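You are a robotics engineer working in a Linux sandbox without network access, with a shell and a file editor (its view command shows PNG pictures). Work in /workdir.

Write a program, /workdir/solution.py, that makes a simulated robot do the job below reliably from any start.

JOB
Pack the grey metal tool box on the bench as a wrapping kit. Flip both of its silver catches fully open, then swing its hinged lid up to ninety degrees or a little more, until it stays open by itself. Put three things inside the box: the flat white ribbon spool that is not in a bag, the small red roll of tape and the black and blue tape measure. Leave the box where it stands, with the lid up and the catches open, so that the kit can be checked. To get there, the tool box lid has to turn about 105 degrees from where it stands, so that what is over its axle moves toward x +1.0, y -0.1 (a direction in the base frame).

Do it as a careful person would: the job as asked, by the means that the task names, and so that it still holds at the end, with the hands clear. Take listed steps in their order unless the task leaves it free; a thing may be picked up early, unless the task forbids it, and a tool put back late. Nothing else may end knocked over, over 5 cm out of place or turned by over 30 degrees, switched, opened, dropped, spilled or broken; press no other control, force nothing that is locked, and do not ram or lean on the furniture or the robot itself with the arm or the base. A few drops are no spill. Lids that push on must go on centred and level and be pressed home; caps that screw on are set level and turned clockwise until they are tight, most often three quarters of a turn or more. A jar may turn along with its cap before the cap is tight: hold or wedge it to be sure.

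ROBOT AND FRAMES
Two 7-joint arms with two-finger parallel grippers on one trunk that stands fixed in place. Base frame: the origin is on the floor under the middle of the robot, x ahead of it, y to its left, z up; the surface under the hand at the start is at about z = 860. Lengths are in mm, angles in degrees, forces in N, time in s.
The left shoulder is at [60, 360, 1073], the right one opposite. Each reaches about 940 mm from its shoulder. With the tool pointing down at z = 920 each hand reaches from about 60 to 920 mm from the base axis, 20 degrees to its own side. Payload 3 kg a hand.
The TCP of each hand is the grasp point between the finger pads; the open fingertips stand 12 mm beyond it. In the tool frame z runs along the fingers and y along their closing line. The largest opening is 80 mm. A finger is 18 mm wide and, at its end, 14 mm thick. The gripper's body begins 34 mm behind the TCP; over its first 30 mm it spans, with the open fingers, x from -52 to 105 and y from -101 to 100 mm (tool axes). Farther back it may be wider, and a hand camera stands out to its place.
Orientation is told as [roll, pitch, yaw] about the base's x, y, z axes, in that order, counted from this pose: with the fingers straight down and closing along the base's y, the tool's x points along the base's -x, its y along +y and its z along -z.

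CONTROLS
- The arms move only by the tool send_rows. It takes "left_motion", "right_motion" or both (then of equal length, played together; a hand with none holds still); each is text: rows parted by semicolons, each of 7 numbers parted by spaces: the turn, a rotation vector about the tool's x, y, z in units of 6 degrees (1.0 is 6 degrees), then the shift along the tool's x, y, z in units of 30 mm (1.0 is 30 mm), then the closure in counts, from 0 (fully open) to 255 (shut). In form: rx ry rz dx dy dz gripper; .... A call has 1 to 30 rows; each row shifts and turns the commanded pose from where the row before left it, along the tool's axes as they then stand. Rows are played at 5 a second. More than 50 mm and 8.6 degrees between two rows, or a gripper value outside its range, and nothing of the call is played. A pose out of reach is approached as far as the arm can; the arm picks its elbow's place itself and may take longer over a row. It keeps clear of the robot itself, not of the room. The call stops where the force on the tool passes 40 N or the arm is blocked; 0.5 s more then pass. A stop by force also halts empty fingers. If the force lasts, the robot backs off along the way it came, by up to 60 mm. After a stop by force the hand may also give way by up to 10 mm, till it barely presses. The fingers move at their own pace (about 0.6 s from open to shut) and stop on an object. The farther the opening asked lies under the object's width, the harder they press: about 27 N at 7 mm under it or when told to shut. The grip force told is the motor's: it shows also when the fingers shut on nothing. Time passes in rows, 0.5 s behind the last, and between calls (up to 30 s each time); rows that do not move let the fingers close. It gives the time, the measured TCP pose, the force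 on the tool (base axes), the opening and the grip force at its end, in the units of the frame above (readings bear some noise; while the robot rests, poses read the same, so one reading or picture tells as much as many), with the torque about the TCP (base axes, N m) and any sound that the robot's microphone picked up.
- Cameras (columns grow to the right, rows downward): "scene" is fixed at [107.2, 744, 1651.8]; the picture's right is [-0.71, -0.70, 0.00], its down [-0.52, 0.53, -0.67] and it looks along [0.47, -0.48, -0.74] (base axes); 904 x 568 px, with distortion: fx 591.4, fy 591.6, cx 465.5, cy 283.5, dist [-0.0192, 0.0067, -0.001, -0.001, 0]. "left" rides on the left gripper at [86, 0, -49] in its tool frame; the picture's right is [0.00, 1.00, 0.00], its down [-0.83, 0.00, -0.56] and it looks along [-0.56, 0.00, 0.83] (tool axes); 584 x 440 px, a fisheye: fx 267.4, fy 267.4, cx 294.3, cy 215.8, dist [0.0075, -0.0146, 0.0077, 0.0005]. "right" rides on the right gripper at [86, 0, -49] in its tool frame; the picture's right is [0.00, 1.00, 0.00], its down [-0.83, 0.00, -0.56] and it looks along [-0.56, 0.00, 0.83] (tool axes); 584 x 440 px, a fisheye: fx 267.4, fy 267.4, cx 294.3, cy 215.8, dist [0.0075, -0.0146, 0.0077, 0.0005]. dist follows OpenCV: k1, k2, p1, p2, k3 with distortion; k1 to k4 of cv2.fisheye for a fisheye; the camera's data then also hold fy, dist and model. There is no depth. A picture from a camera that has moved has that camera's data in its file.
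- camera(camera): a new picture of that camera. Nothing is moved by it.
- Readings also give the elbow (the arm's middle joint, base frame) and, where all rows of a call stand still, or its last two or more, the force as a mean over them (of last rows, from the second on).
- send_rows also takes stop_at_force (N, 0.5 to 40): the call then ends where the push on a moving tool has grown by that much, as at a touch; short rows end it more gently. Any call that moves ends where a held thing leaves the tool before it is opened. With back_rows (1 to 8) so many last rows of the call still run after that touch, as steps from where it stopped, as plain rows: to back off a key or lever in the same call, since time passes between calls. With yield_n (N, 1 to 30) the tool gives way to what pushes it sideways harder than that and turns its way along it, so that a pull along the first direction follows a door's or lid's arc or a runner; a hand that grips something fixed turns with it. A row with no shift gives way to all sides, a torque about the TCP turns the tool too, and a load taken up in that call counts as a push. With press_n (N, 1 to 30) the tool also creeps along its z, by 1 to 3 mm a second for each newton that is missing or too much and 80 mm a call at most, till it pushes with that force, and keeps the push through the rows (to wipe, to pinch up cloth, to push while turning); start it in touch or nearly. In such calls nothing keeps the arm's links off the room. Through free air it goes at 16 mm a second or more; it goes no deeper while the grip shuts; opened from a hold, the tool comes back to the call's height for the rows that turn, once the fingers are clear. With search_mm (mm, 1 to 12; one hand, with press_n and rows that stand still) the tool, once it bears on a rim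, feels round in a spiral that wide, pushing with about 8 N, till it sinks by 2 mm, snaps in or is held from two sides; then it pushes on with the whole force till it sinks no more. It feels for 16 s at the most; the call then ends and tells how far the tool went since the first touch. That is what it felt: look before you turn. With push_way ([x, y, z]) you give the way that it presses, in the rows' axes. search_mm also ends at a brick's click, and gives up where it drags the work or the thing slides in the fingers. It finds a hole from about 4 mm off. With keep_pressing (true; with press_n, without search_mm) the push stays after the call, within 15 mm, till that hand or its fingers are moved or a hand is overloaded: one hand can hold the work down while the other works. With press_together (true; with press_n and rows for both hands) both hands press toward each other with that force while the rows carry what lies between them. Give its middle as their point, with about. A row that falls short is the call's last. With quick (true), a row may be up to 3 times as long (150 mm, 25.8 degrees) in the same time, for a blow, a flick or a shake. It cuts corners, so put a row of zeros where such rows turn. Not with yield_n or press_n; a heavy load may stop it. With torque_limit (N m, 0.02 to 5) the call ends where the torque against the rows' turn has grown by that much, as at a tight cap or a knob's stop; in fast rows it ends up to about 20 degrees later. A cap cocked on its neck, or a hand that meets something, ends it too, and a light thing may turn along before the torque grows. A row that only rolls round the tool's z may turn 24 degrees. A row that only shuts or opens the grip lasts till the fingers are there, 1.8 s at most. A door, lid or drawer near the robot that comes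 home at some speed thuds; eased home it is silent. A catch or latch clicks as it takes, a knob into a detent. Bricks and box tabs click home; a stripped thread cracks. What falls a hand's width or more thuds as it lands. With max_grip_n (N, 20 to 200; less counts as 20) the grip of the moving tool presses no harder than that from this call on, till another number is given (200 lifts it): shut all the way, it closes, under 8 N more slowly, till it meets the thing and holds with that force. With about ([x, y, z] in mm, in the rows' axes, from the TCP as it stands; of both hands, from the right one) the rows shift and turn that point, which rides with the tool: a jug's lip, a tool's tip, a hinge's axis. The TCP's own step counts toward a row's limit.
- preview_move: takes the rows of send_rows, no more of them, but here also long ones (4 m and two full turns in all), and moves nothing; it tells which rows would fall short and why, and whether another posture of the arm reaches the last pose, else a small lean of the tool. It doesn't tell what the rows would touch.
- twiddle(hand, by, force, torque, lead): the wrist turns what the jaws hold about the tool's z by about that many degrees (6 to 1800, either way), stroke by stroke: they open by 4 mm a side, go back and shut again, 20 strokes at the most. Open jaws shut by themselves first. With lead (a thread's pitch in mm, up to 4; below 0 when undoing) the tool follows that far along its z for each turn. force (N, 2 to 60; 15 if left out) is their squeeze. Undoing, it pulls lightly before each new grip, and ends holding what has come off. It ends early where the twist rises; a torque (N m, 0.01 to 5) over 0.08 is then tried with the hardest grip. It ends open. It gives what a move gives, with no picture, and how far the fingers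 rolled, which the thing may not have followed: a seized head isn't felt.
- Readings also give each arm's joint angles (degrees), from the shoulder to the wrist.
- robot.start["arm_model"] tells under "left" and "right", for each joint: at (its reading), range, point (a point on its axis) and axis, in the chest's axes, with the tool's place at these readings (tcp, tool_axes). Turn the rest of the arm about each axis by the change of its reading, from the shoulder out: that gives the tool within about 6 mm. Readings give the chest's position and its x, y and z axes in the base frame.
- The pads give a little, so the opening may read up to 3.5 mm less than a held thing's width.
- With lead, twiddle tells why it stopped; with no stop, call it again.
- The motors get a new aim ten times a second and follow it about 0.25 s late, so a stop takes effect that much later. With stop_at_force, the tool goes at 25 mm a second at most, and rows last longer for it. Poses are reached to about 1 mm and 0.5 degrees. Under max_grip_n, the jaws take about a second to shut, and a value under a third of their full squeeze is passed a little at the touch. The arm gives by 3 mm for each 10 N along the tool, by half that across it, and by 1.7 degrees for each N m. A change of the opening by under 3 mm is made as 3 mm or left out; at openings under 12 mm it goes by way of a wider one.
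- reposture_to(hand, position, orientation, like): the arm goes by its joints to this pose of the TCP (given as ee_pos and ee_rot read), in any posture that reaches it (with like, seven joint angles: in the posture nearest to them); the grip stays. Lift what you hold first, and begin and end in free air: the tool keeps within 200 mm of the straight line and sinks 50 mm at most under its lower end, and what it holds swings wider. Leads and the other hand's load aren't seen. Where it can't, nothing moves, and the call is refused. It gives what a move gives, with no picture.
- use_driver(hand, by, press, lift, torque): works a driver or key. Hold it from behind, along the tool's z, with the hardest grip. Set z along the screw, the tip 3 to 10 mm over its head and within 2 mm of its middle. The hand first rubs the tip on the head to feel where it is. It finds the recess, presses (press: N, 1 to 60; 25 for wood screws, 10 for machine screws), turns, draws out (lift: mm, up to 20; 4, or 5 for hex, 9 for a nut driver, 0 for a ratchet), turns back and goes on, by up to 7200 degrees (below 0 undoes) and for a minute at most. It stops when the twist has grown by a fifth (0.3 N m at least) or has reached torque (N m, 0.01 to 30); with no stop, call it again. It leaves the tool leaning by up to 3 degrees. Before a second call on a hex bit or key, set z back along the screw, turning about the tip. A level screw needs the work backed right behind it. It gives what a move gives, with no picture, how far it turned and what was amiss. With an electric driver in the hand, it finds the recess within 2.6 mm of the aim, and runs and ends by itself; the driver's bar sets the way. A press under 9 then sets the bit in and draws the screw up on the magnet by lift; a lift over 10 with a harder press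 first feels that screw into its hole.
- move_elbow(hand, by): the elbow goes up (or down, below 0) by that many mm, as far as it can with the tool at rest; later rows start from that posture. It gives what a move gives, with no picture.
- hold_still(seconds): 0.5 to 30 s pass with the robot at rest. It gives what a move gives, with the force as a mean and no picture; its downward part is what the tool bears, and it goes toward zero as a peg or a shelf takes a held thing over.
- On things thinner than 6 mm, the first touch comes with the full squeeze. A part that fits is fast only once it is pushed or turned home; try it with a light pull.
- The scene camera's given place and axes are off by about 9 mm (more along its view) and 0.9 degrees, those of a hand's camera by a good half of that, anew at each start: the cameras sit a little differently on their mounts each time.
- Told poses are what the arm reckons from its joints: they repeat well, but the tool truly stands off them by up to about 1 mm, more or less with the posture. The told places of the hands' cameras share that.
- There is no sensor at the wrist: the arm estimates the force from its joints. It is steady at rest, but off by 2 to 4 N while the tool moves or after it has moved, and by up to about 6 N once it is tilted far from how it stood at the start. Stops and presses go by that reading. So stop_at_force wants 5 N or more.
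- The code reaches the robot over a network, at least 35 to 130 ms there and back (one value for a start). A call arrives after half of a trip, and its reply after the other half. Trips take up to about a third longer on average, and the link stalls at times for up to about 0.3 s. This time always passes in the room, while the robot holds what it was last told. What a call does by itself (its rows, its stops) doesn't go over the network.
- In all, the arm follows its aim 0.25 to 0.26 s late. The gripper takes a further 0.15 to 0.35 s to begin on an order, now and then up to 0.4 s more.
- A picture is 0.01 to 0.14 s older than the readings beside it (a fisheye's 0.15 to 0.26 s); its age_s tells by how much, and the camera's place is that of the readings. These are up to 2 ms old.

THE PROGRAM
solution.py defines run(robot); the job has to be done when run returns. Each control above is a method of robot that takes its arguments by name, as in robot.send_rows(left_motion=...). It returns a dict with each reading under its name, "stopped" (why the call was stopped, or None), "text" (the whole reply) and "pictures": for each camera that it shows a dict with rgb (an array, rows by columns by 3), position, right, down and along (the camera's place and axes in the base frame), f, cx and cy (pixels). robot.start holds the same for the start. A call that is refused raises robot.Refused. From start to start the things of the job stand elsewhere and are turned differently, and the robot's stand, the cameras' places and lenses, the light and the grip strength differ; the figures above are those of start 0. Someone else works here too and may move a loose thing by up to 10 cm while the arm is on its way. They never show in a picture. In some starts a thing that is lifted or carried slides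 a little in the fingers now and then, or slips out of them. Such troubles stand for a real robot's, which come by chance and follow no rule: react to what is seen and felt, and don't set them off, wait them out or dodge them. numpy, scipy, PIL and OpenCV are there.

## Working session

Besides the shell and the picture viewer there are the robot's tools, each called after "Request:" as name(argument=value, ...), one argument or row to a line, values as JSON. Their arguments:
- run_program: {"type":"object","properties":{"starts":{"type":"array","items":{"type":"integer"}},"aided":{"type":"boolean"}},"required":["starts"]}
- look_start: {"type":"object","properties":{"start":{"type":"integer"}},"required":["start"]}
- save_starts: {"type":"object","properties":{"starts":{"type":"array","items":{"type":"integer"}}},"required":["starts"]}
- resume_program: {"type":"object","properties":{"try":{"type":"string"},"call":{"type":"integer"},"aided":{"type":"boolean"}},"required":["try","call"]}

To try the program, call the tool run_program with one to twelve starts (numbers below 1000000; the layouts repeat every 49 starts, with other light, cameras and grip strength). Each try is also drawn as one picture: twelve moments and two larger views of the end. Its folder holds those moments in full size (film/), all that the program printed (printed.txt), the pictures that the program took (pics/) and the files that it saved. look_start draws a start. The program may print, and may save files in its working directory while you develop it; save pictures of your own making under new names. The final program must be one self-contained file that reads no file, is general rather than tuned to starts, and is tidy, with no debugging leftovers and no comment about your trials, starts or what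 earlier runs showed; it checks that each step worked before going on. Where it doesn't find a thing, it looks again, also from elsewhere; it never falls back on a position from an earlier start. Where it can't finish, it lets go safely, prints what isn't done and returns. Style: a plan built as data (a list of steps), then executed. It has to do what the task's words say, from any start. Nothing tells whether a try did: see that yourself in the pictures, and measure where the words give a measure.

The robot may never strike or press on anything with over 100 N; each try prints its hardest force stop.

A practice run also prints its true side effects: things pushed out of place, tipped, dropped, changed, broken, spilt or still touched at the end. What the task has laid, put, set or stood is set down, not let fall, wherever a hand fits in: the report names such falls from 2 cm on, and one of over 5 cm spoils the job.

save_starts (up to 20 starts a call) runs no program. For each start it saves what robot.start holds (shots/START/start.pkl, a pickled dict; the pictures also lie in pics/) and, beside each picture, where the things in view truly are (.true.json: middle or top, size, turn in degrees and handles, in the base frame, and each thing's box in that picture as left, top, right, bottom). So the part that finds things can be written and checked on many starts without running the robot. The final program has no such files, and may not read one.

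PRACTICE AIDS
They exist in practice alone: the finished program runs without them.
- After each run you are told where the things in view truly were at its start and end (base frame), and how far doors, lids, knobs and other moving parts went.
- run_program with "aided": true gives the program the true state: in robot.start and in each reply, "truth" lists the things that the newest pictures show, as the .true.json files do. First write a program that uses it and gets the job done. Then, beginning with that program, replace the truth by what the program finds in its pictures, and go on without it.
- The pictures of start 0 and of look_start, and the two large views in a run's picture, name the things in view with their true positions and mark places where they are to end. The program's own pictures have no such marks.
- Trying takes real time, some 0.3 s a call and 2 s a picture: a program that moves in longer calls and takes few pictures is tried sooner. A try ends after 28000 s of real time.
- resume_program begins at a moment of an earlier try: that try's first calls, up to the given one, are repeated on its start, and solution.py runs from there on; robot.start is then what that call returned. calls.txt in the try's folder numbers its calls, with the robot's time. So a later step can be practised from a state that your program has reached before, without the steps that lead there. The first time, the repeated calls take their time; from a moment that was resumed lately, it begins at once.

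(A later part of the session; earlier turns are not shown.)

```bash
cd /workdir && cat src/50_view.py src/55_fit.py src/60_eyes.py
```

```text
# ---------------------------------------------------------------- pictures

FIELD = 66.0                # half the angle of a hand camera's useful view
# Hue is the logarithm of red and of blue over green, counted from the bench's own; shadows leave it alone.
TO_GREY, TO_RED = np.array([-1.67, 2.65], np.float32), np.array([0.85, 0.53], np.float32)


def ramp(values, zero, one):
    return np.clip((values - zero) / (one - zero), 0, 1).astype(np.float32)


def blur(image, sigma):
    return cv2.GaussianBlur(image, (0, 0), sigma)


def pierce(pose, rays, z):
    """Where a camera's rays meet a level below it."""
    ways = rays @ pose[:3, :3].T
    return pose[:3, 3] + ways * (z - pose[2, 3]) / np.minimum(ways[..., 2:], -1e-3)


@dataclass
class Camera:
    """What has been learnt about a hand's camera."""
    mount: np.ndarray = field(default_factory=lambda: np.eye(4))    # its true pose within its told one
    bench_hue: np.ndarray = None
    bench_light: float = None


class View:
    """A picture from the fisheye camera of a hand whose fingers are open."""

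    def __init__(self, camera, picture, tcp):
        self.camera, self.tcp = camera, tcp
        self.told = frame(picture["position"], np.column_stack([picture[k] for k in ("right", "down", "along")]))
        self.focal = np.array([picture["f"], picture["fy"]])
        self.centre = np.array([picture["cx"], picture["cy"]])
        self.lens = np.array([*picture["dist"][3::-1], 1])
        self.colour = blur(picture["rgb"].astype(np.float32), 0.7)
        logs = np.log(self.colour + 6)
        self.light, self.hue = logs.mean(-1), logs[..., ::2] - logs[..., 1:2]
        self.clear = self.unhidden()

    @property
    def pose(self):
        return self.told @ self.camera.mount

    @cached_property
    def cool(self):
        """0 for the bench, about 1 for white, grey and black, and more for blue."""
        return (self.hue - self.camera.bench_hue) @ TO_GREY

    @cached_property
    def red(self):
        """0 for the bench and for grey, about 0.8 for red, and below 0 for green."""
        return (self.hue - self.camera.bench_hue) @ TO_RED

    @cached_property
    def bright(self):
        """The logarithm of the brightness over that of the bench."""
        return self.light - self.camera.bench_light

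    def pixels(self, points):
        local = apply(inverse(self.pose), points)
        across = np.hypot(local[..., 0], local[..., 1]) + 1e-9
        angle = np.minimum(np.arctan2(across, local[..., 2]), 1.6)
        scale = angle * np.polyval(self.lens, angle ** 2) / across
        return self.centre + self.focal * local[..., :2] * scale[..., None]

    def rays(self, pixels):
        """The directions of pixels, in the camera's own axes."""
        flat = (pixels - self.centre) / self.focal
        radius = angle = np.linalg.norm(flat, axis=-1, keepdims=True)
        for _ in range(4):
            angle = radius / np.polyval(self.lens, angle ** 2)
        return np.concatenate([unit(flat) * np.sin(angle), np.cos(angle)], -1)

    def unhidden(self, margin=4.0):
        """1 for the pixels that show the room, 0 for the hand and for the rim of the lens."""
        rows, columns = self.light.shape
        rays = self.rays(np.stack(np.meshgrid(np.arange(1.5, columns, 4), np.arange(1.5, rows, 4)), -1))
        on_tool = turn("y", -90) @ inverse(self.tcp) @ self.pose
        clear = (rays[..., 2] > math.cos(math.radians(FIELD))) & (pierce(on_tool, rays, 31)[..., 0] < 35 - margin)
        for level in (-10, 0, 10):
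            behind, aside, _ = np.moveaxis(pierce(on_tool, rays, level), -1, 0)
            outer = 56 + margin + 0.6 * np.maximum(behind, 0)
            clear &= (behind < -12 - margin) | (abs(aside) < 40 - margin) | (abs(aside) > outer)
        return cv2.resize(np.float32(clear), (columns, rows), interpolation=cv2.INTER_NEAREST)

    def read(self, layer, pixels):
        values = cv2.remap(layer, np.float32(pixels).reshape(-1, pixels.shape[-2], 2), None, cv2.INTER_LINEAR)
        return values.reshape(pixels.shape[:-1] + layer.shape[2:])

    def sample(self, layer, points, solids=()):
        """A layer's values at some points, and whether each of them is in view."""
        pixels = self.pixels(points)
        seen = self.read(self.clear, pixels) > 0.99
        for solid in solids:
            seen[seen] = ~solid.hides(self.pose[:3, 3], points[seen])
        return self.read(layer, pixels), seen

    def sees(self, points, solids=()):
        return self.sample(self.clear, points, solids)[1]

    def overlooks(self, points, slope=1.2):
        """Whether points lie steeply enough below the camera to be seen well."""
        line = self.pose[:3, 3] - points
        return np.hypot(line[..., 0], line[..., 1]) < slope * line[..., 2]


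def learn_bench_colour(camera, views):
    """Most of what is warm in colour on the near half of the bench is its bare top."""
    found = []
    for view in views:
        values, seen = view.sample(np.dstack([view.hue, view.light]), MAP[:300:4, ::4])
        found.append(values[seen & (values[..., 0] - values[..., 1] > 0.2)])
    found = np.vstack(found)
    camera.bench_hue, camera.bench_light = np.median(found[:, :2], 0), np.percentile(found[:, 2], 75)


def grain(view):
    """The bench's grain on the map as one view shows it, and where that view shows bare bench."""
    values, seen = view.sample(np.dstack([view.light, view.cool]), MAP)
    light = np.ascontiguousarray(values[..., 0])
    return blur(light, 0.6) - blur(light, 4), seen & view.overlooks(MAP) & (abs(values[..., 1]) < 0.5)


def matches(first, second, reach, half=16):
    """Pairs of map points at which two views' grains show the same patch of the bench."""
    (image, bare), (other, also_bare) = first, second
    shared = cv2.blur(np.float32(bare & also_bare), (2 * half + 1,) * 2)
    edge, pairs = half + reach, []
    for i, j in edge + 24 * np.argwhere(shared[edge:-edge:24, edge:-edge:24] > 0.97):
        scores = cv2.matchTemplate(other[i - edge:i + edge + 1, j - edge:j + edge + 1],
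                                   image[i - half:i + half + 1, j - half:j + half + 1], cv2.TM_CCOEFF_NORMED)
        u, v = np.unravel_index(scores.argmax(), scores.shape)
        if scores[u, v] > 0.6 and 0 < u < 2 * reach and 0 < v < 2 * reach:
            offset = u - reach + vertex(*scores[u - 1:u + 2, v]), v - reach + vertex(*scores[u, v - 1:v + 2]), 0
            pairs.append((MAP[i, j], MAP[i, j] + CELL * np.array(offset)))
    return np.reshape(pairs, (-1, 2, 3))


def vertex(before, peak, after):
    """Where a parabola through three values peaks, in steps from the middle one."""
    return (after - before) / (2 * np.maximum(2 * peak - before - after, 1e-9))


def learn_mounts(cameras, views, reach):
    """Shift and turn the cameras on their mounts until all views agree about the bench.

    Tells by how much they still disagree.
    """
    grains, links = [grain(view) for view in views], []
    for (a, first), (b, second) in itertools.combinations(zip(views, grains), 2):
        pairs = matches(first, second, reach)
        links.append([(view, unit(apply(inverse(view.pose), pairs[:, k]))) for k, view in enumerate((a, b))])
    if sum(len(link[0][1]) for link in links) < 60:
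        return math.inf

    def misfit(errors):
        for camera, error in zip(cameras, errors.reshape(-1, 6)):
            camera.mount = frame(4 * error[:3], Rotation.from_rotvec(0.008 * error[3:]).as_matrix())
        gaps = [pierce(a.pose, rays, BENCH) - pierce(b.pose, others, BENCH) for (a, rays), (b, others) in links]
        return np.concatenate([np.vstack(gaps)[:, :2].ravel(), errors])

    errors = least_squares(misfit, np.zeros(6 * len(cameras)), loss="soft_l1", f_scale=0.7).x
    return np.median(abs(misfit(errors)))

# ---------------------------------------------------------------- fitting outlines to pictures

def outline(view, body, count=72):
    """Points round the outline of a convex body in a view, their pixels, and the way out at each."""
    lines = body - view.pose[:3, 3]
    ring = body[cv2.convexHull(np.float32(lines[:, :2] / np.minimum(lines[:, 2:], -10)), returnPoints=False)[:, 0]]
    ring = np.vstack([ring, ring[:1]])
    run = np.cumsum([0, *np.linalg.norm(np.diff(unit(ring - view.pose[:3, 3]), axis=0), axis=-1)])
    marks = (np.arange(count) + np.array([[0.5], [0.6]])) * run[-1] / count
    points, ahead = np.stack([np.interp(marks, run, values) for values in ring.T], -1)
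    pixels = view.pixels(points)
    normals = unit((view.pixels(ahead) - pixels)[:, ::-1] * (1, -1))
    return points, pixels, normals * np.sign(((pixels - pixels.mean(0)) * normals).sum())


def edges(view, layer, pixels, normals, reach):
    """How far out from each pixel a layer falls most steeply, and by how much."""
    steps = np.arange(-round(2 * reach) - 4, round(2 * reach) + 5) / 2
    rays = pixels[:, None] + steps[:, None] * normals[:, None]
    profile, clear = view.read(layer, rays), view.read(view.clear, rays) > 0.99
    falls = (profile[:, :-6] - profile[:, 6:]) * (clear[:, :-6] & clear[:, 6:])
    steps, rows = steps[3:-3], np.arange(len(pixels))
    best = 1 + (falls * (1 - 0.3 * (steps / reach) ** 2))[:, 1:-1].argmax(1)
    before, fall, after = (falls[rows, best + k] for k in (-1, 0, 1))
    return steps[best] + np.clip(vertex(before, fall, after), -1, 1) / 2, fall


@dataclass
class Fit:
    pose: np.ndarray
    support: float      # the share of the outline in view that lies on an edge
    seen: float         # the share of the outline that is in view, summed over the views


def nudge(change):
    """A shift along x, y and z, and a small turn about them."""
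    return frame(change[:3], Rotation.from_rotvec(change[3:6], degrees=True).as_matrix())


def fit_outline(views, layers, body, pose, reaches, solids=(), count=72, play=0.01):
    """Slide and turn a body until its outlines lie where the views' layers fall.

    The edges are sought within each of the reaches in turn. The body may rise or sink by about its
    play and tilt by half as many degrees, and its outlines may swell a little, as in a soft picture.
    """
    nudges = [nudge(change) for change in np.eye(6)]
    stiffness = np.diag([0.02, 0.02, (3 / play) ** 2, (6 / play) ** 2, (6 / play) ** 2, 0.02, count / 8])
    rest, swelling = np.zeros(7), 0.0
    for reach in reaches:
        rows = []
        for view, layer in zip(views, layers):
            points, pixels, normals = outline(view, apply(pose, body), count)
            scale = view.focal[0] / np.linalg.norm(points - view.pose[:3, 3], axis=-1)
            offsets, falls = edges(view, layer, pixels, normals, max(2.5, reach * scale.mean()))
            local = apply(inverse(pose), points)
            effects = [((view.pixels(apply(pose @ step, local)) - pixels) * normals).sum(-1) for step in nudges]
            row = np.array([*effects, np.ones(count), offsets]) / np.maximum(0.8, scale)
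            rows.append(np.vstack([row, ramp(falls, 0.15, 0.5)]).T[view.sees(points, solids)])
        rows = np.vstack(rows)
        if len(rows) < count / 3:
            return Fit(pose, 0.0, 0.0)
        effects, offsets, strength = rows[:, :7], rows[:, 7], rows[:, 8]
        change = np.append(np.zeros(6), swelling)
        for tolerance in np.geomspace(max(reach / 2, 1), 0.8, 6):
            weighted = effects.T * strength / (1 + ((offsets - effects @ change) / tolerance) ** 2)
            change = np.linalg.solve(weighted @ effects + stiffness, weighted @ offsets + stiffness @ rest)
        pose, swelling = pose @ nudge(change), change[6]
        rest[2:5] -= change[2:5]
    agreeing = strength * ramp(abs(offsets - effects @ change), 2.5, 1.2) * ramp(abs(swelling), 3, 1.5)
    return Fit(pose, agreeing.mean(), len(rows) / count)


def peaks(scores, count, apart):
    """The cells of the highest scores, some cells apart from each other."""
    scores = scores.copy()
    for _ in range(count):
        i, j = np.unravel_index(scores.argmax(), scores.shape)
        if scores[i, j] <= 0:
            return
        yield i, j
        scores[max(i - apart, 0):i + apart + 1, max(j - apart, 0):j + apart + 1] = 0


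def contrast(view, body, count, solids=()):
    """How clearly a view shows the outline of a convex body, whatever its colour: from 0 to 1."""
    points, pixels, normals = outline(view, body, count)
    seen = view.sees(points, solids)
    rays = pixels[:, None] + np.arange(-1.5, 2, 0.5)[:, None] * normals[:, None]
    profile = np.stack([view.read(view.light, rays), view.read(view.cool, rays) / 2], -1)
    change = np.linalg.norm(profile[:, 4:] - profile[:, :-4], axis=-1).max(1)[seen]
    return np.sum(change / (change + 0.12)) / max(len(change), count / 2)


def level_map(views, layers, z, solids=()):
    """The views' layers on a level over the coarse map: their mean."""
    points, total, count = GRID + (0, 0, z), 0.0, 0.0
    for view, layer in zip(views, layers):
        values, seen = view.sample(layer, points, solids)
        seen &= view.overlooks(points, 1.8)
        total, count = total + values * seen, count + seen
    return np.float32(total / np.maximum(count, 1))


def footprints(image, size, is_round, count):
    """Poses on the bench at which a footprint stands out best from its surroundings on the coarse map."""
    half, border = np.array([size[0] / 2, size[1] / 2, 1]), 10 + size[1] / 6
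    reach = math.ceil((np.hypot(*half[:2]) + border) / STEP)
    cells = GRID[:2 * reach + 1, :2 * reach + 1] - GRID[reach, reach]
    yaws, scores = np.arange(0, 1 if is_round else 180, 2000 / size[0]), []
    for yaw in yaws:
        depth = Solid(turn("z", yaw), -half, half, is_round).distance(cells)
        inside, around = depth < 0, (depth > 4) & (depth < border)
        scores.append(cv2.filter2D(image, -1, np.float32(inside / inside.sum() - around / around.sum())))
    scores = np.array(scores)
    return [shift(*GRID[i, j]) @ turn("z", yaws[scores[:, i, j].argmax()])
            for i, j in peaks(scores.max(0) - 0.01, count, round(min(size[1] / 2, 40) / STEP))]


def filling(views, layers, body, solids):
    """The mean of the views' layers within the outline of a body."""
    values = []
    for view, layer in zip(views, layers):
        points = outline(view, body, 36)[0]
        inner = points.mean(0) + np.sqrt(np.linspace(0.04, 0.9, 12))[:, None, None] * (points - points.mean(0))
        inner, seen = view.sample(layer, inner, solids)
        values.extend(inner[seen])
    return np.mean(values) if values else 0.0


def flatness(views, solids):
    """How well the views agree about the grain at the bench's level, over the coarse map: from 0 to 1."""
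    total = squares = count = 0
    for view in views:
        light, seen = view.sample(view.light, MAP, solids)
        seen = cv2.erode(np.float32(seen & view.overlooks(MAP, 1.5)), np.ones((5, 5)))
        specks = blur(light, 0.9) - blur(light, 3)
        specks *= seen / np.sqrt(blur(specks ** 2, 4) + 1e-5)
        total, squares, count = total + specks, squares + specks ** 2, count + seen
    return (blur(total ** 2 - squares, 5) / np.maximum(blur(count * (count - 1), 5), 1))[::2, ::2]

# ---------------------------------------------------------------- finding the box and the things

CATCH_PARTS = (corners((-6, -17, 13), (-6, -3, 34)),    # the face of the fin, the whole fin, the hook
               corners((-9, -17, 13), (-6, -3, 34)), corners((-10, -2, 35), (5, 2, 39)))
LID = corners((-HALF_LENGTH, -HALF_WIDTH, RIM), (HALF_LENGTH, HALF_WIDTH, LID_TOP))
REACH = 1010.0              # what lies farther than this from both shoulders cannot be part of the job


def looks_bare(view):
    return ramp(abs(blur(view.cool, 1)), 0.45, 0.25) * ramp(abs(view.red), 0.2, 0.1)


def looks_grey(view):
    return ramp(view.cool, 0, 1.25)


def looks_white(view):
    return ramp(view.cool, 0.3, 0.9) * ramp(view.cool, 1.9, 1.4) * (0.5 + 3 * ramp(view.bright, -0.7, 0.6))


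def looks_red(view):
    return 2 * ramp(view.red, 0.05, 0.8) * ramp(view.cool, 1.2, 0.6)


def looks_bluish(view):
    return ramp(view.cool, 1.35, 1.7) * ramp(view.red, -0.05, 0.02)


def looks_blue(view):
    """Above 0 for the tape measure's own blue, and below 0 for a blue nearer to violet."""
    return looks_bluish(view) * ramp(view.bright, -2.3, -1.8) * (1 - 1.5 * ramp(view.red, 0.08, 0.15))


def looks_black(view):
    return ramp(view.cool, 0.1, 0.9) + 3 * ramp(view.bright, 0.4, -2.2) + 0.7 * looks_bluish(view)


@dataclass
class Looks:
    """How a thing is told from the rest."""
    body: callable          # a layer that falls at its outline
    mark: callable          # a layer that shows its own colour
    filled: tuple           # the range of that colour's mean within the outline
    support: float          # the least support of its outline


LOOKS = {SPOOL: Looks(looks_white, looks_white, (0.8, 4), 0.8),
         ROLL: Looks(looks_red, looks_red, (0.5, 1.8), 0.72),
         MEASURE: Looks(looks_black, looks_blue, (0.09, 0.7), 0.6)}


@dataclass
class Quest:
    """How widely a thing's outline is sought, and what is asked of it."""
    reaches: tuple
    play: float
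    support: tuple          # bounds on the thing's own least support
    fill: float = 1.0       # the share that is asked of its least filling
    seen: float = 0.8       # how much of its outline should be in view
    poses: tuple = (shift(),)   # where the fits begin, from the thing lying flat


NEARBY = Quest((12, 5, 3), 4, (0, 0.65), fill=0.25)
FLAT = Quest((24, 12, 8, 5, 3), 4, (0, 1))
PROPPED = Quest((24, 12, 8, 5, 3), 20, (0.84, 1), seen=1.7, poses=tuple(
    shift(z=25) @ turn("z", yaw) @ turn("x", 20) @ turn("z", -yaw) for yaw in range(0, 360, 90)))


def likeliest(angles, scores, expected):
    """The angle with the best score; a close call goes to the one expected."""
    return angles[np.argmax(np.array(scores) + 0.05 * (abs(angles - expected) <= 10))]


class Eyes:
    def __init__(self, rig, world):
        self.rig, self.world = rig, world
        self.cameras = {side: Camera() for side in SIDES}

    def view(self, side):
        self.rig.jaws(side, 80)
        self.rig.robot.hold_still(seconds=0.5)
        picture = self.rig.robot.camera(camera=side)["pictures"][side]
        return View(self.cameras[side], picture, self.rig.pose(side))

    def calibrate(self, views):
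        cameras = list(self.cameras.values())
        for camera in cameras:
            learn_bench_colour(camera, [view for view in views if view.camera is camera])
        if [learn_mounts(cameras, views, reach) for reach in (14, 3)][-1] > 1.2:
            raise Setback("the pictures do not agree with each other")
        for view in views:
            view.clear = view.unhidden()

    def map_bench(self, views):
        """Note where the bench begins, and how much of it is bare but for the box and the things."""
        solids = self.world.solids()
        coloured = level_map(views, [looks_bare(view) for view in views], 0, solids) > 0.5
        bare = cv2.morphologyEx(np.uint8(coloured), cv2.MORPH_CLOSE, np.ones((7, 7))) > 0
        bare &= flatness(views, solids) > 0.25
        shares = bare.mean(1)
        self.world.front = GRID[np.argmax(shares > shares.max() / 3), 0, 0]
        known = clearance(GRID[..., None, :] + np.outer((10, RIM), UP), solids) < 15
        bare = (bare | known) & (GRID[..., 0] >= self.world.front)
        self.world.room = STEP * cv2.distanceTransform(np.uint8(bare), cv2.DIST_L2, 5)

    # -- the box

    def fit_box(self, views, pose, reaches):
        """Fit the top of the lid, or the rim once the lid is up."""
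        z = LID_TOP if self.world.lid < 45 else RIM
        top = corners((-HALF_LENGTH, -HALF_WIDTH, z), (HALF_LENGTH, HALF_WIDTH, z))
        return fit_outline(views, [looks_grey(view) for view in views], top, pose, reaches, count=160)

    def find_box(self, views):
        grey = level_map(views, [looks_grey(view) for view in views], (RIM + LID_TOP) / 2)
        poses = footprints(grey ** 2, (2 * HALF_LENGTH, 2 * HALF_WIDTH), False, 3)
        poses += [] if self.world.box is None else [self.world.box]
        fits = [self.fit_box(views, pose, (30, 15, 6, 3)) for pose in poses]
        best = max(fits, key=lambda fit: fit.support, default=None)
        if best is None or best.support < 0.33:
            raise Setback("the tool box is not to be seen")
        turned = self.world.box is not None and gap(self.world.box, best.pose)[1] > 90
        self.world.box = best.pose @ turn("z", 180 * turned)

    def box_is_in_place(self, view):
        fit = self.fit_box([view], self.world.box, (10, 4, 3))
        distance, angle = gap(fit.pose, self.world.box)
        return fit.support > 0.25 and distance < 5 and angle < 1.8

    def catch_contrast(self, view, box, x, angle):
        return np.mean([contrast(view, apply(catch_frame(box, x, angle), part), 40) for part in CATCH_PARTS])

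    def find_catches(self, back_view, front_view):
        """Turn the box's frame round if the catches are on what was taken for its back."""
        boxes = self.world.box @ turn("z", 180), self.world.box
        back, front = (np.mean([max(self.catch_contrast(view, box, x, angle) for angle in range(0, 90, 10))
                                for x in CATCHES]) for view, box in zip((back_view, front_view), boxes))
        if abs(back - front) < 0.06:
            raise Setback("the catches cannot be told from the hinges")
        self.world.box = boxes[int(front > back)]

    def read_catch(self, view, x):
        angles = np.arange(0, CATCH_OPEN + 11, 5)
        scores = [self.catch_contrast(view, self.world.box, x, angle) for angle in angles]
        self.world.catches[x] = likeliest(angles, scores, CATCH_OPEN)

    def read_lid(self, views):
        angles = np.array([0, *range(15, 120)])
        bodies = (apply(lid_frame(self.world.box, angle), LID) for angle in angles)
        scores = [np.mean([contrast(view, body, 160) for view in views]) for body in bodies]
        self.world.lid = likeliest(angles, scores, self.world.lid)

    # -- the things

    def levels(self, thing, pose):
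        """The heights at which a thing may rest there: on the bench, or in the box, or on the spool."""
        z = BENCH + WALL * self.world.is_inside(shift(*pose[:2, 3], BENCH))
        spool = self.world.places.get(SPOOL)
        if thing is not SPOOL and spool and math.dist(pose[:2, 3], spool.pose[:2, 3]) < 75:
            return z, z + spool.shape.size[2]
        return z,

    def remoteness(self, points):
        return np.min([np.linalg.norm(points - arm.shoulder, axis=-1) for arm in self.rig.arms.values()], 0)

    def guesses(self, thing, views, quest):
        """Places within the arms' reach at which the thing's colour stands out."""
        usual, marks = thing.shapes[0], [LOOKS[thing].mark(view) for view in views]
        image = level_map(views, marks, apply(quest.poses[0], usual.body)[:, 2].mean(), self.world.solids(thing))
        image *= self.remoteness(GRID) < REACH + usual.size[0] / 2
        for pose, shape in itertools.product(footprints(image, usual.size[:1] * 2, True, 5), thing.shapes):
            yaws = (0,) if shape.round else range(0, 180 if shape.waist else 360, 45)
            for z, start, yaw in itertools.product(self.levels(thing, pose), quest.poses, yaws):
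                yield Place(shape, shift(*pose[:2, 3], z) @ start @ turn("z", yaw))

    def settled(self, thing, guess, pose):
        """The place of a fitted pose: upright if it nearly is, and down on a level that is close under it."""
        axes = guess.pose[:3, :3] if guess.shape.round else pose[:3, :3]
        level = min(self.levels(thing, pose), key=lambda z: abs(z - pose[2, 3]))
        is_flat = pose[2, 2] > math.cos(math.radians(6)) and pose[2, 3] < level + 7
        righting = Rotation.align_vectors(UP if is_flat else pose[:3, 2], axes[:, 2])[0].as_matrix()
        return Place(guess.shape, frame((*pose[:2, 3], level if is_flat else pose[2, 3]), righting @ axes))

    def fit_thing(self, thing, views, guesses, quest):
        """Fit a thing from each of some guesses, and note the best fit; tells whether any is good enough."""
        looks, solids = LOOKS[thing], self.world.solids(thing)
        layers, marks = [looks.body(view) for view in views], [looks.mark(view) for view in views]
        least_support, least_fill = np.clip(looks.support, *quest.support), quest.fill * looks.filled[0]
        best = 0.0
        for guess in list(guesses):
            fit = fit_outline(views, layers, guess.shape.body, guess.pose, quest.reaches, solids, play=quest.play)
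            body = apply(fit.pose, guess.shape.body)
            fill = filling(views, marks, body, solids)
            if (fill > looks.filled[1] or fit.pose[2, 3] < BENCH - 12 or self.world.cuts_wall(body)
                    or self.remoteness(fit.pose[:3, 3]) > REACH):
                continue
            support = fit.support + 0.2 * self.world.is_inside(fit.pose)    # outlines are faint in the box
            merit = support * min(1, (1 + fit.seen / quest.seen) / 2) * ramp(fill, least_fill / 2, least_fill)
            rank = merit * fit.seen ** 0.15     # more views leave less to chance
            if merit > least_support and rank > best:
                best, self.world.places[thing] = rank, self.settled(thing, guess, fit.pose)
        return best > 0

    def find_thing(self, thing, views):
        """Seek a thing in all that some views show: lying flat, or else propped up on something."""
        return any(self.fit_thing(thing, views, self.guesses(thing, views, quest), quest) for quest in (FLAT, PROPPED))

    def follow_thing(self, thing, views):
        """Seek a thing close to where it is thought to be."""
        guesses = [self.world.places[thing]] if thing in self.world.places else []
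        return self.fit_thing(thing, views, guesses, NEARBY)
```

```bash
cd /workdir && cat src/70_job.py; cat dev/tap.py
```

```text
# ---------------------------------------------------------------- the job

SURVEY = {
    "left": [tool((400, 300, 1320), 0, 14), tool((620, 430, 1270), -90, 15), tool((540, 140, 1190), 70, 10)],
    "right": [tool((430, -270, 1380), 0, 14), tool((580, -520, 1330), 80, 10), tool((480, 30, 1190), -50, 25),
              tool((480, 30, 1260), 70, 10)],
}
SWEEP = [shift(x, y) @ turn("z", yaw) for y in (500, 180, -140, -460) for x, yaw in ((340, -20), (680, 20))]
MOVED = 20.0        # what is found farther than this from where it was expected needs a new plan
ATTEMPTS, ROUNDS = 6, 2


@dataclass
class Load:
    """What a hand holds, and the move that took it."""
    thing: Thing
    grip: np.ndarray
    taking: Move


class Job:
    def __init__(self, robot):
        self.rig, self.world = Rig(robot), World()
        self.planner = Planner(self.rig, self.world)
        self.eyes = Eyes(self.rig, self.world)
        self.load = None
        self.way_out = None     # a hand that is down at its work, and the path that leads back up
        self.doubted = set()    # the things whose places have to be looked at anew
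        self.fallen = set()     # the things that have slipped out and have not been set down since
        self.lost = {}          # where the things were last that have been searched for
        self.retry = 0          # how often the step in hand has failed
        self.latest = {}        # its last move to work and its last move to look

    # -- getting about

    def come_up(self):
        if self.way_out:
            side, (*path, top) = self.way_out
            self.rig.travel(side, [pose for pose in path if pose[2, 3] > self.rig.pose(side)[2, 3]] + [top])
            self.way_out = None

    def transit(self, side, joints):
        self.come_up()
        points = None
        if self.load and self.load.taking.side == side:
            points = apply(inverse(self.load.grip), self.world.places[self.load.thing].shape.points())
        for hop in self.planner.route(side, joints, points):
            self.rig.hop(side, hop)
            self.check_load()

    def park(self, side):
        if gap(self.rig.pose(side), PARKED[side])[0] > 20:
            self.transit(side, self.planner.parked[side])

    def go_to(self, move, purpose="work"):
        """Bring a hand to the beginning of a move, with the other hand out of the way."""
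        if move is None:
            raise Setback("no arm can get there")
        self.latest[purpose] = move
        self.come_up()
        self.park(OTHER[move.side])
        self.transit(move.side, move.joints)

    def look(self, move):
        self.go_to(move, "look")
        return self.eyes.view(move.side)

    def look_down(self, aims):
        """Views from above of those of some aims that an arm can get to."""
        views = []
        for aim in aims:
            try:
                views.append(self.look(self.planner.top_view(aim)))
            except Setback as setback:
                print("a view is left out:", setback)
        if not views:
            raise Setback("no arm can look there")
        return views

    # -- the box

    def survey(self):
        """Look over the bench, calibrate the hands' cameras, and find the box and the things."""
        views = [self.look(self.planner.posture(Move(0, side, [pose @ turn("z", 7 * self.retry)])))
                 for side in SIDES for pose in SURVEY[side]]
        self.eyes.calibrate(views)
        self.eyes.find_box(views)
        views += [self.look(self.planner.side_view(face)) for face in (1, -1)]
        self.eyes.find_box(views)
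        self.eyes.find_catches(*views[-2:])
        self.doubted = {thing for thing in THINGS if not self.eyes.find_thing(thing, views)}
        self.eyes.map_bench(views)

    def box_aims(self):
        return [self.world.box, self.world.box @ turn("z", 180)]

    def check_box(self):
        """Look down on the box from both ends, for its place and the angle of its lid; gives the views."""
        views = self.look_down(self.box_aims())
        for _ in range(2):
            self.eyes.find_box(views)
            self.eyes.read_lid(views)
        return views

    def begin_on_box(self, ways):
        """Go to the gate of the best way; gives its hand, its gate and its path for the box as it now stands."""
        move, before = self.planner.work_on_box(ways), self.world.box
        self.go_to(move)
        if not self.eyes.box_is_in_place(self.eyes.view(move.side)):
            self.check_box()
            if gap(before, self.world.box)[0] > MOVED:
                raise Setback("the box has been moved")
            self.go_to(move)
        return move.side, move.path[0], move.way()

    def open_catch(self, x):
        side, gate, (above, first, *stroke) = self.begin_on_box(self.planner.catch_ways(x))
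        self.way_out = side, [above, gate]
        self.rig.travel(side, [above])
        self.rig.travel(side, [first], stop_at_force=10)
        if self.rig.move(side, stroke[:-2], stop_at_force=15):
            self.rig.move(side, stroke[-2:], step=2, stop_at_force=15)      # ease it against its stop
        self.way_out = side, [shift(z=75) @ self.rig.pose(side), gate]
        self.eyes.read_catch(self.look(self.planner.side_view(-1)), x)

    def raise_lid(self):
        side, gate, (before, *swing, after) = self.begin_on_box(self.planner.lid_ways())
        self.rig.jaws(side, 28)
        self.way_out = side, [before, gate]
        self.rig.travel(side, [before])
        self.rig.travel(side, swing[:1], stop_at_force=10)
        if 3 < self.rig.jaws(side, 0) < 10:
            self.rig.move(side, swing[1:])
            reached = min(range(len(swing)), key=lambda k: gap(swing[k], self.rig.pose(side))[0])
            if reached < len(swing) - 3:    # the lid would not stay up: ease it back down
                self.rig.move(side, swing[reached::-1])
            else:
                self.way_out = side, [after @ inverse(swing[-1]) @ self.rig.pose(side)]
                self.world.lid = LID_OPEN
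        self.rig.jaws(side, 28)
        self.come_up()
        self.check_box()

    # -- the things

    def check_load(self):
        """Make sure that the fingers still hold what they took."""
        if self.load:
            thing, side = self.load.thing, self.load.taking.side
            place = self.world.places[thing]
            if self.rig.opening(side) < place.shape.width / 2:
                place.pose, self.load = shift(*self.rig.pose(side)[:2, 3], BENCH), None
                self.fallen.add(thing)
                raise Setback(f"the {thing.name} has slipped out")

    def search(self, thing):
        """Look for a thing from two sides where it was last, and then all over the bench."""
        last = self.lost[thing] = self.world.places.pop(thing, self.lost.get(thing))
        views, stages = [], [SWEEP + self.box_aims()]
        if last:
            yaws = self.planner.random.uniform(30, 70, 2) * (1, -1)
            near = [shift(*last.pose[:3, 3]) @ turn("z", yaw) for yaw in yaws]
            stages.insert(0, self.box_aims() if self.world.is_inside(last.pose) else near)
        for aims in stages:
            views += self.look_down(aims)
            if self.eyes.find_thing(thing, views):
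                return
        raise Setback(f"the {thing.name} is nowhere to be seen")

    def locate(self, thing):
        """Be sure of where a thing is."""
        if thing in self.doubted or thing not in self.world.places:
            self.search(thing)
            self.doubted.discard(thing)

    def sight(self, thing, side, pose):
        """Look at a thing from on the way; gives the tool's pose, shifted to where the thing is."""
        before, places = self.world.places[thing].pose, self.world.places
        if not self.eyes.follow_thing(thing, [self.eyes.view(side)]) or gap(before, places[thing].pose)[0] > MOVED:
            raise Setback(f"the {thing.name} is not where it was")
        return places[thing].pose @ inverse(before) @ pose

    def draw_near(self, thing, move):
        """Bring the hand close over a thing; gives the gate, the hover and the pose at the thing as it is seen."""
        side, (gate, _, pose, *_) = move.side, move.path
        self.go_to(move)
        self.doubted.add(thing)
        pose = self.sight(thing, side, pose)
        self.way_out = side, [gate]
        self.rig.travel(side, [pose @ shift(z=-HOVER)], stop_at_force=15)
        pose = self.sight(thing, side, pose)
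        hover = pose @ shift(z=-HOVER)
        self.way_out = side, [hover, gate]
        return gate, hover, pose

    def drag_clear(self, thing):
        """Slide a thing away from whatever hems it in, if there is bare bench to slide it to."""
        self.doubted.add(thing)
        move = self.planner.dragging(thing)
        if move:
            side, way = move.side, move.path[-1] @ inverse(move.path[-2])
            gate, hover, pose = self.draw_near(thing, move)
            self.rig.jaws(side, 0)
            self.rig.move(side, [hover, shift(z=-12) @ pose], stop_at_force=7)
            if self.rig.pose(side)[2, 3] < pose[2, 3] + 8:
                pressed = shift(z=-3) @ self.rig.pose(side)
                self.rig.move(side, [pressed, way @ pressed], step=10)
                self.world.places[thing].pose = way @ self.world.places[thing].pose
                self.way_out = side, [self.rig.pose(side) @ shift(z=-HOVER), gate]

    def take(self, thing, grip, move):
        side, shape = move.side, self.world.places[thing].shape
        gate, hover, pose = self.draw_near(thing, move)
        self.rig.jaws(side, shape.spread)
        if not self.rig.move(side, [hover, pose], stop_at_force=8):
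            if gap(self.rig.pose(side), pose)[0] > 8:
                self.planner.failures.append(move)
                self.drag_clear(thing)
                raise Setback(f"the hand met something beside the {thing.name}")
            self.rig.move(side, [self.rig.pose(side) @ shift(z=-2.5)])
        if abs(self.rig.jaws(side, 0) - shape.width) > 7:
            self.rig.jaws(side, shape.spread)
            raise Setback(f"the fingers did not close on the {thing.name}")
        self.load = Load(thing, grip, replace(move, path=[gate, hover, pose]))
        self.come_up()
        self.check_load()

    def set_down(self, move):
        """Lower the load until it touches, let go, and see that it stands there."""
        side, thing, grip = move.side, self.load.thing, self.load.grip
        shape = self.world.places[thing].shape
        gate, above, pose = move.path
        self.go_to(move)
        self.way_out = side, [above, gate]
        self.rig.travel(side, [above])
        self.rig.move(side, [shift(z=12) @ pose], stop_at_force=7)
        self.check_load()
        touched = not self.rig.move(side, [shift(z=-10) @ pose], step=2.5, stop_at_force=6)
        self.check_load()
        if not touched:
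            raise Setback(f"the {thing.name} found nothing to rest on")
        if self.rig.pose(side)[2, 3] > pose[2, 3] + 30:
            raise Setback(f"the {thing.name} met something on the way down")
        self.rig.jaws(side, shape.spread)
        self.world.places[thing], self.load = Place(shape, pose @ inverse(grip)), None
        self.fallen.discard(thing)
        self.come_up()
        if self.eyes.follow_thing(thing, [self.eyes.view(side)]):
            self.doubted.discard(thing)
        self.locate(thing)

    def carry(self, thing, plan):
        if plan is None:
            self.drag_clear(thing)
            raise Setback(f"neither arm can carry the {thing.name}")
        grip, taking, setting = plan
        self.take(thing, grip, taking)
        self.set_down(setting)

    def shift_aside(self, thing):
        """Move a thing to a free part of the bench, where both arms get at it."""
        spots = self.planner.free_spots(thing)
        self.carry(thing, self.planner.carry(thing, partial(self.planner.restings, thing, spots)))

    def clear_lid(self):
        """Take away the things that the raised lid would put out of reach."""
        raised = Planner(self.rig, replace(self.world, lid=LID_OPEN))
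        for thing in THINGS:
            if self.world.is_lid_up():
                return
            self.locate(thing)
            if self.world.is_behind_box(thing) and raised.effort(thing) > self.planner.effort(thing) + 3:
                self.shift_aside(thing)

    def pack(self, thing):
        """Carry a thing into the box, by way of the bench if one arm cannot do it well."""
        self.locate(thing)
        stowings = partial(self.planner.stowings, thing)
        if self.world.is_packed(thing):     # what fell in is set down properly, if the hand gets at it
            plan = thing in self.fallen and self.planner.carry(thing, stowings)
            if plan:
                self.carry(thing, plan)
        else:
            plan = self.planner.carry(thing, stowings, bound=9)
            if plan is None:
                self.shift_aside(thing)
                plan = self.planner.carry(thing, stowings)
            self.carry(thing, plan)

    def inspect(self):
        """Look at the catches, the lid and the things once more; what is amiss is done again."""
        front = self.look(self.planner.side_view(-1))
        views = self.check_box()
        for x in CATCHES:
            self.eyes.read_catch(front, x)
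        self.doubted = {thing for thing in THINGS
                        if not (self.eyes.follow_thing(thing, views) or self.eyes.find_thing(thing, views))}

    def withdraw(self):
        for side in SIDES:
            self.park(side)

    # -- working through the plan

    def is_done(self, step):
        return step.goal(self.world, *step.details) and not self.doubted.intersection(step.details)

    def attempt(self, step, retry):
        """Try a step once, with empty hands; tells whether it worked."""
        self.retry, self.latest = retry, {}
        try:
            if self.load:
                self.set_down(self.load.taking)
                self.check_box()
            step.action(self, *step.details)
            if step.goal and not self.is_done(step):
                raise Setback("the pictures do not show it done")
            return True
        except (Setback, self.rig.robot.Refused) as setback:
            print(f"setback ({step.name}): {setback}")
            self.planner.failures.extend(self.latest.values())
            with contextlib.suppress(Setback):
                self.check_load()
            return False

    def do(self, step):
        return step.goal and self.is_done(step) or any(self.attempt(step, retry) for retry in range(ATTEMPTS))


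@dataclass
class Step:
    name: str
    action: callable
    goal: callable = None   # tells from what is known of the world whether the step is done
    details: tuple = ()
    vital: bool = False     # the later steps must not be tried without it


PLAN = [
    Step("look over the bench", Job.survey, World.is_mapped, vital=True),
    Step("make room for the lid", Job.clear_lid),
    Step("open the first catch", Job.open_catch, World.is_catch_open, CATCHES[:1], vital=True),
    Step("open the second catch", Job.open_catch, World.is_catch_open, CATCHES[1:], vital=True),
    Step("raise the lid", Job.raise_lid, World.is_lid_up, vital=True),
    Step("pack the ribbon spool", Job.pack, World.is_packed, (SPOOL,)),
    Step("pack the roll of tape", Job.pack, World.is_packed, (ROLL,)),
    Step("pack the tape measure", Job.pack, World.is_packed, (MEASURE,)),
    Step("check the kit", Job.inspect),
]
FINISH = Step("take the hands away", Job.withdraw)


def run(robot):
    job = Job(robot)
    for _ in range(ROUNDS):
        for step in PLAN:
            if not job.do(step) and step.vital:
                break
        undone = [step for step in PLAN if step.goal and not job.is_done(step)]
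        if not undone:
            break
    if not job.do(FINISH):
        undone.append(FINISH)
    print("not done: " + ", ".join(step.name for step in undone) if undone else "the kit is packed")

import pickle,traceback,time as _time
_print=print
def _log(*a):
    with open('log.txt','a') as f: _print(*a,file=f)
def print(*a):
    _log(*a)
    if not str(a[0]).startswith('setback'): _print(*a)
_T={}; _N=[0]; _NAMES={SPOOL:'ribbon spool',ROLL:'insulating tape',MEASURE:'tape measure'}
np.set_printoptions(precision=1,suppress=True,linewidth=200)
def _note(r):
    t=r.get('truth') or []; t=t['things'] if isinstance(t,dict) else t
    _T.update({x['name']:x for x in t})
_view=Eyes.view
def view(self,side):
    self.rig.jaws(side,80); self.rig.robot.hold_still(seconds=0.5)
    r=self.rig.robot.camera(camera=side); _note(r)
    where=[f.name for f in traceback.extract_stack()[-6:-1]]
    pickle.dump(dict(pic=r['pictures'][side],side=side,truth=_T,tcp=self.rig.pose(side),where=where,box=self.world.box),open(f'v{_N[0]:02d}.pkl','wb')); _N[0]+=1
    return View(self.cameras[side],r['pictures'][side],self.rig.pose(side))
Eyes.view=view
def _boxerr(p):
    if 'tool box' not in _T: return p[:2,3]
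    b=_T['tool box']; d=inverse(shift(*b['centre'][:2],BENCH)@turn('z',b['yaw']))@p
    return np.array([d[0,3],d[1,3],math.degrees(math.atan2(d[1,0],d[0,0]))])
def _wrap(cls,name,say):
    f=getattr(cls,name)
    def g(self,*a,**k):
        v=f(self,*a,**k); s=say(self,v,*a)
        if s is not None: _log(f'  v{_N[0]-1} {name}',s)
        return v
    setattr(cls,name,g)
_fits=[]; _fo=fit_outline
def fit_outline(*a,**k):
    f=_fo(*a,**k); _fits.append(f); return f
def _sup():
    s=max([f.support for f in _fits],default=0); _fits.clear(); return f's{s:.2f}'
_wrap(Eyes,'find_box',lambda s,v,*a:f'{_boxerr(s.world.box)} {_sup()}')
_wrap(Eyes,'box_is_in_place',lambda s,v,*a:f'{v} {_boxerr(_fits[-1].pose)} {_sup()}')
_wrap(Eyes,'read_lid',lambda s,v,*a:f"{s.world.lid} true {_T.get('tool box lid',{}).get('now')}")
_wrap(Eyes,'read_catch',lambda s,v,w,x:f"{s.world.catches[x]} true {[_T.get(n+' tool box catch',{}).get('now') for n in ('left','right')]}")
_wrap(Eyes,'map_bench',lambda s,v,*a:(cv2.imwrite('bare.png',np.uint8(np.minimum(s.world.room*2+60*(s.world.room>0),255))),s.world.front)[1])
def _st(s,v,th,*a):
    t=_T.get(_NAMES[th]); p=s.world.places.get(th)
    e='' if p is None else apply(p.pose,(0,0,p.shape.size[2]/2))-(t['centre'] if t else 0)
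    return f'{th.name} {v} {e} sh{p and th.shapes.index(p.shape)} {_sup()}'+(f" tilt {t['tilt']} at {t['centre']}" if t and (5<t['tilt']<85 or not v) else '')
_wrap(Eyes,'find_thing',_st); _wrap(Eyes,'follow_thing',_st)
_wrap(Job,'attempt',lambda s,v,step,*a:f"== {step.name} {v} t={s.rig.reading['time_s']:.0f}")
_wrap(Rig,'play',lambda s,v,side,poses:None if v else f"{side} {s.reading['stopped'][:60]} dz {s.pose(side)[2,3]-poses[-1][2,3]:.1f}")
_carry=Job.carry
def carry(self,thing,plan):
    if plan: _log(f'  carry {thing.name} {plan[1].side} cost {plan[1].cost:.1f}+{plan[2].cost:.1f} to {plan[2].path[-1][:3,3]} lean {math.degrees(math.acos(min(1,-plan[0][2,2]))):.0f}')
    _carry(self,thing,plan)
Job.carry=carry
_wrap(Planner,'way_clear',lambda s,v,*a:f'{v}')
_cl=Job.check_load
def check_load(self):
    side=self.load and self.load.taking.side
    try: _cl(self)
    except Setback:
        _log('  slip at',self.rig.pose(side)[:3,3]); raise
Job.check_load=check_load
_hop=Rig.hop
def hop(self,side,joints,splits=3):
    a=self.joints(side)
    if splits<3: _log('  REFUSED',splits)
    try: _hop(self,side,joints,splits)
    except self.robot.Refused as e:
        _log('  REFUSED',side,a.tolist(),joints.round(1).tolist(),self.joints(OTHER[side]).tolist()); raise
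    with open('hops.txt','a') as f: _print(side,a.tolist(),joints.round(1).tolist(),self.joints(side).tolist(),file=f)
Rig.hop=hop
_run=run
def run(robot):
    _note(robot.start); _run(robot)
```

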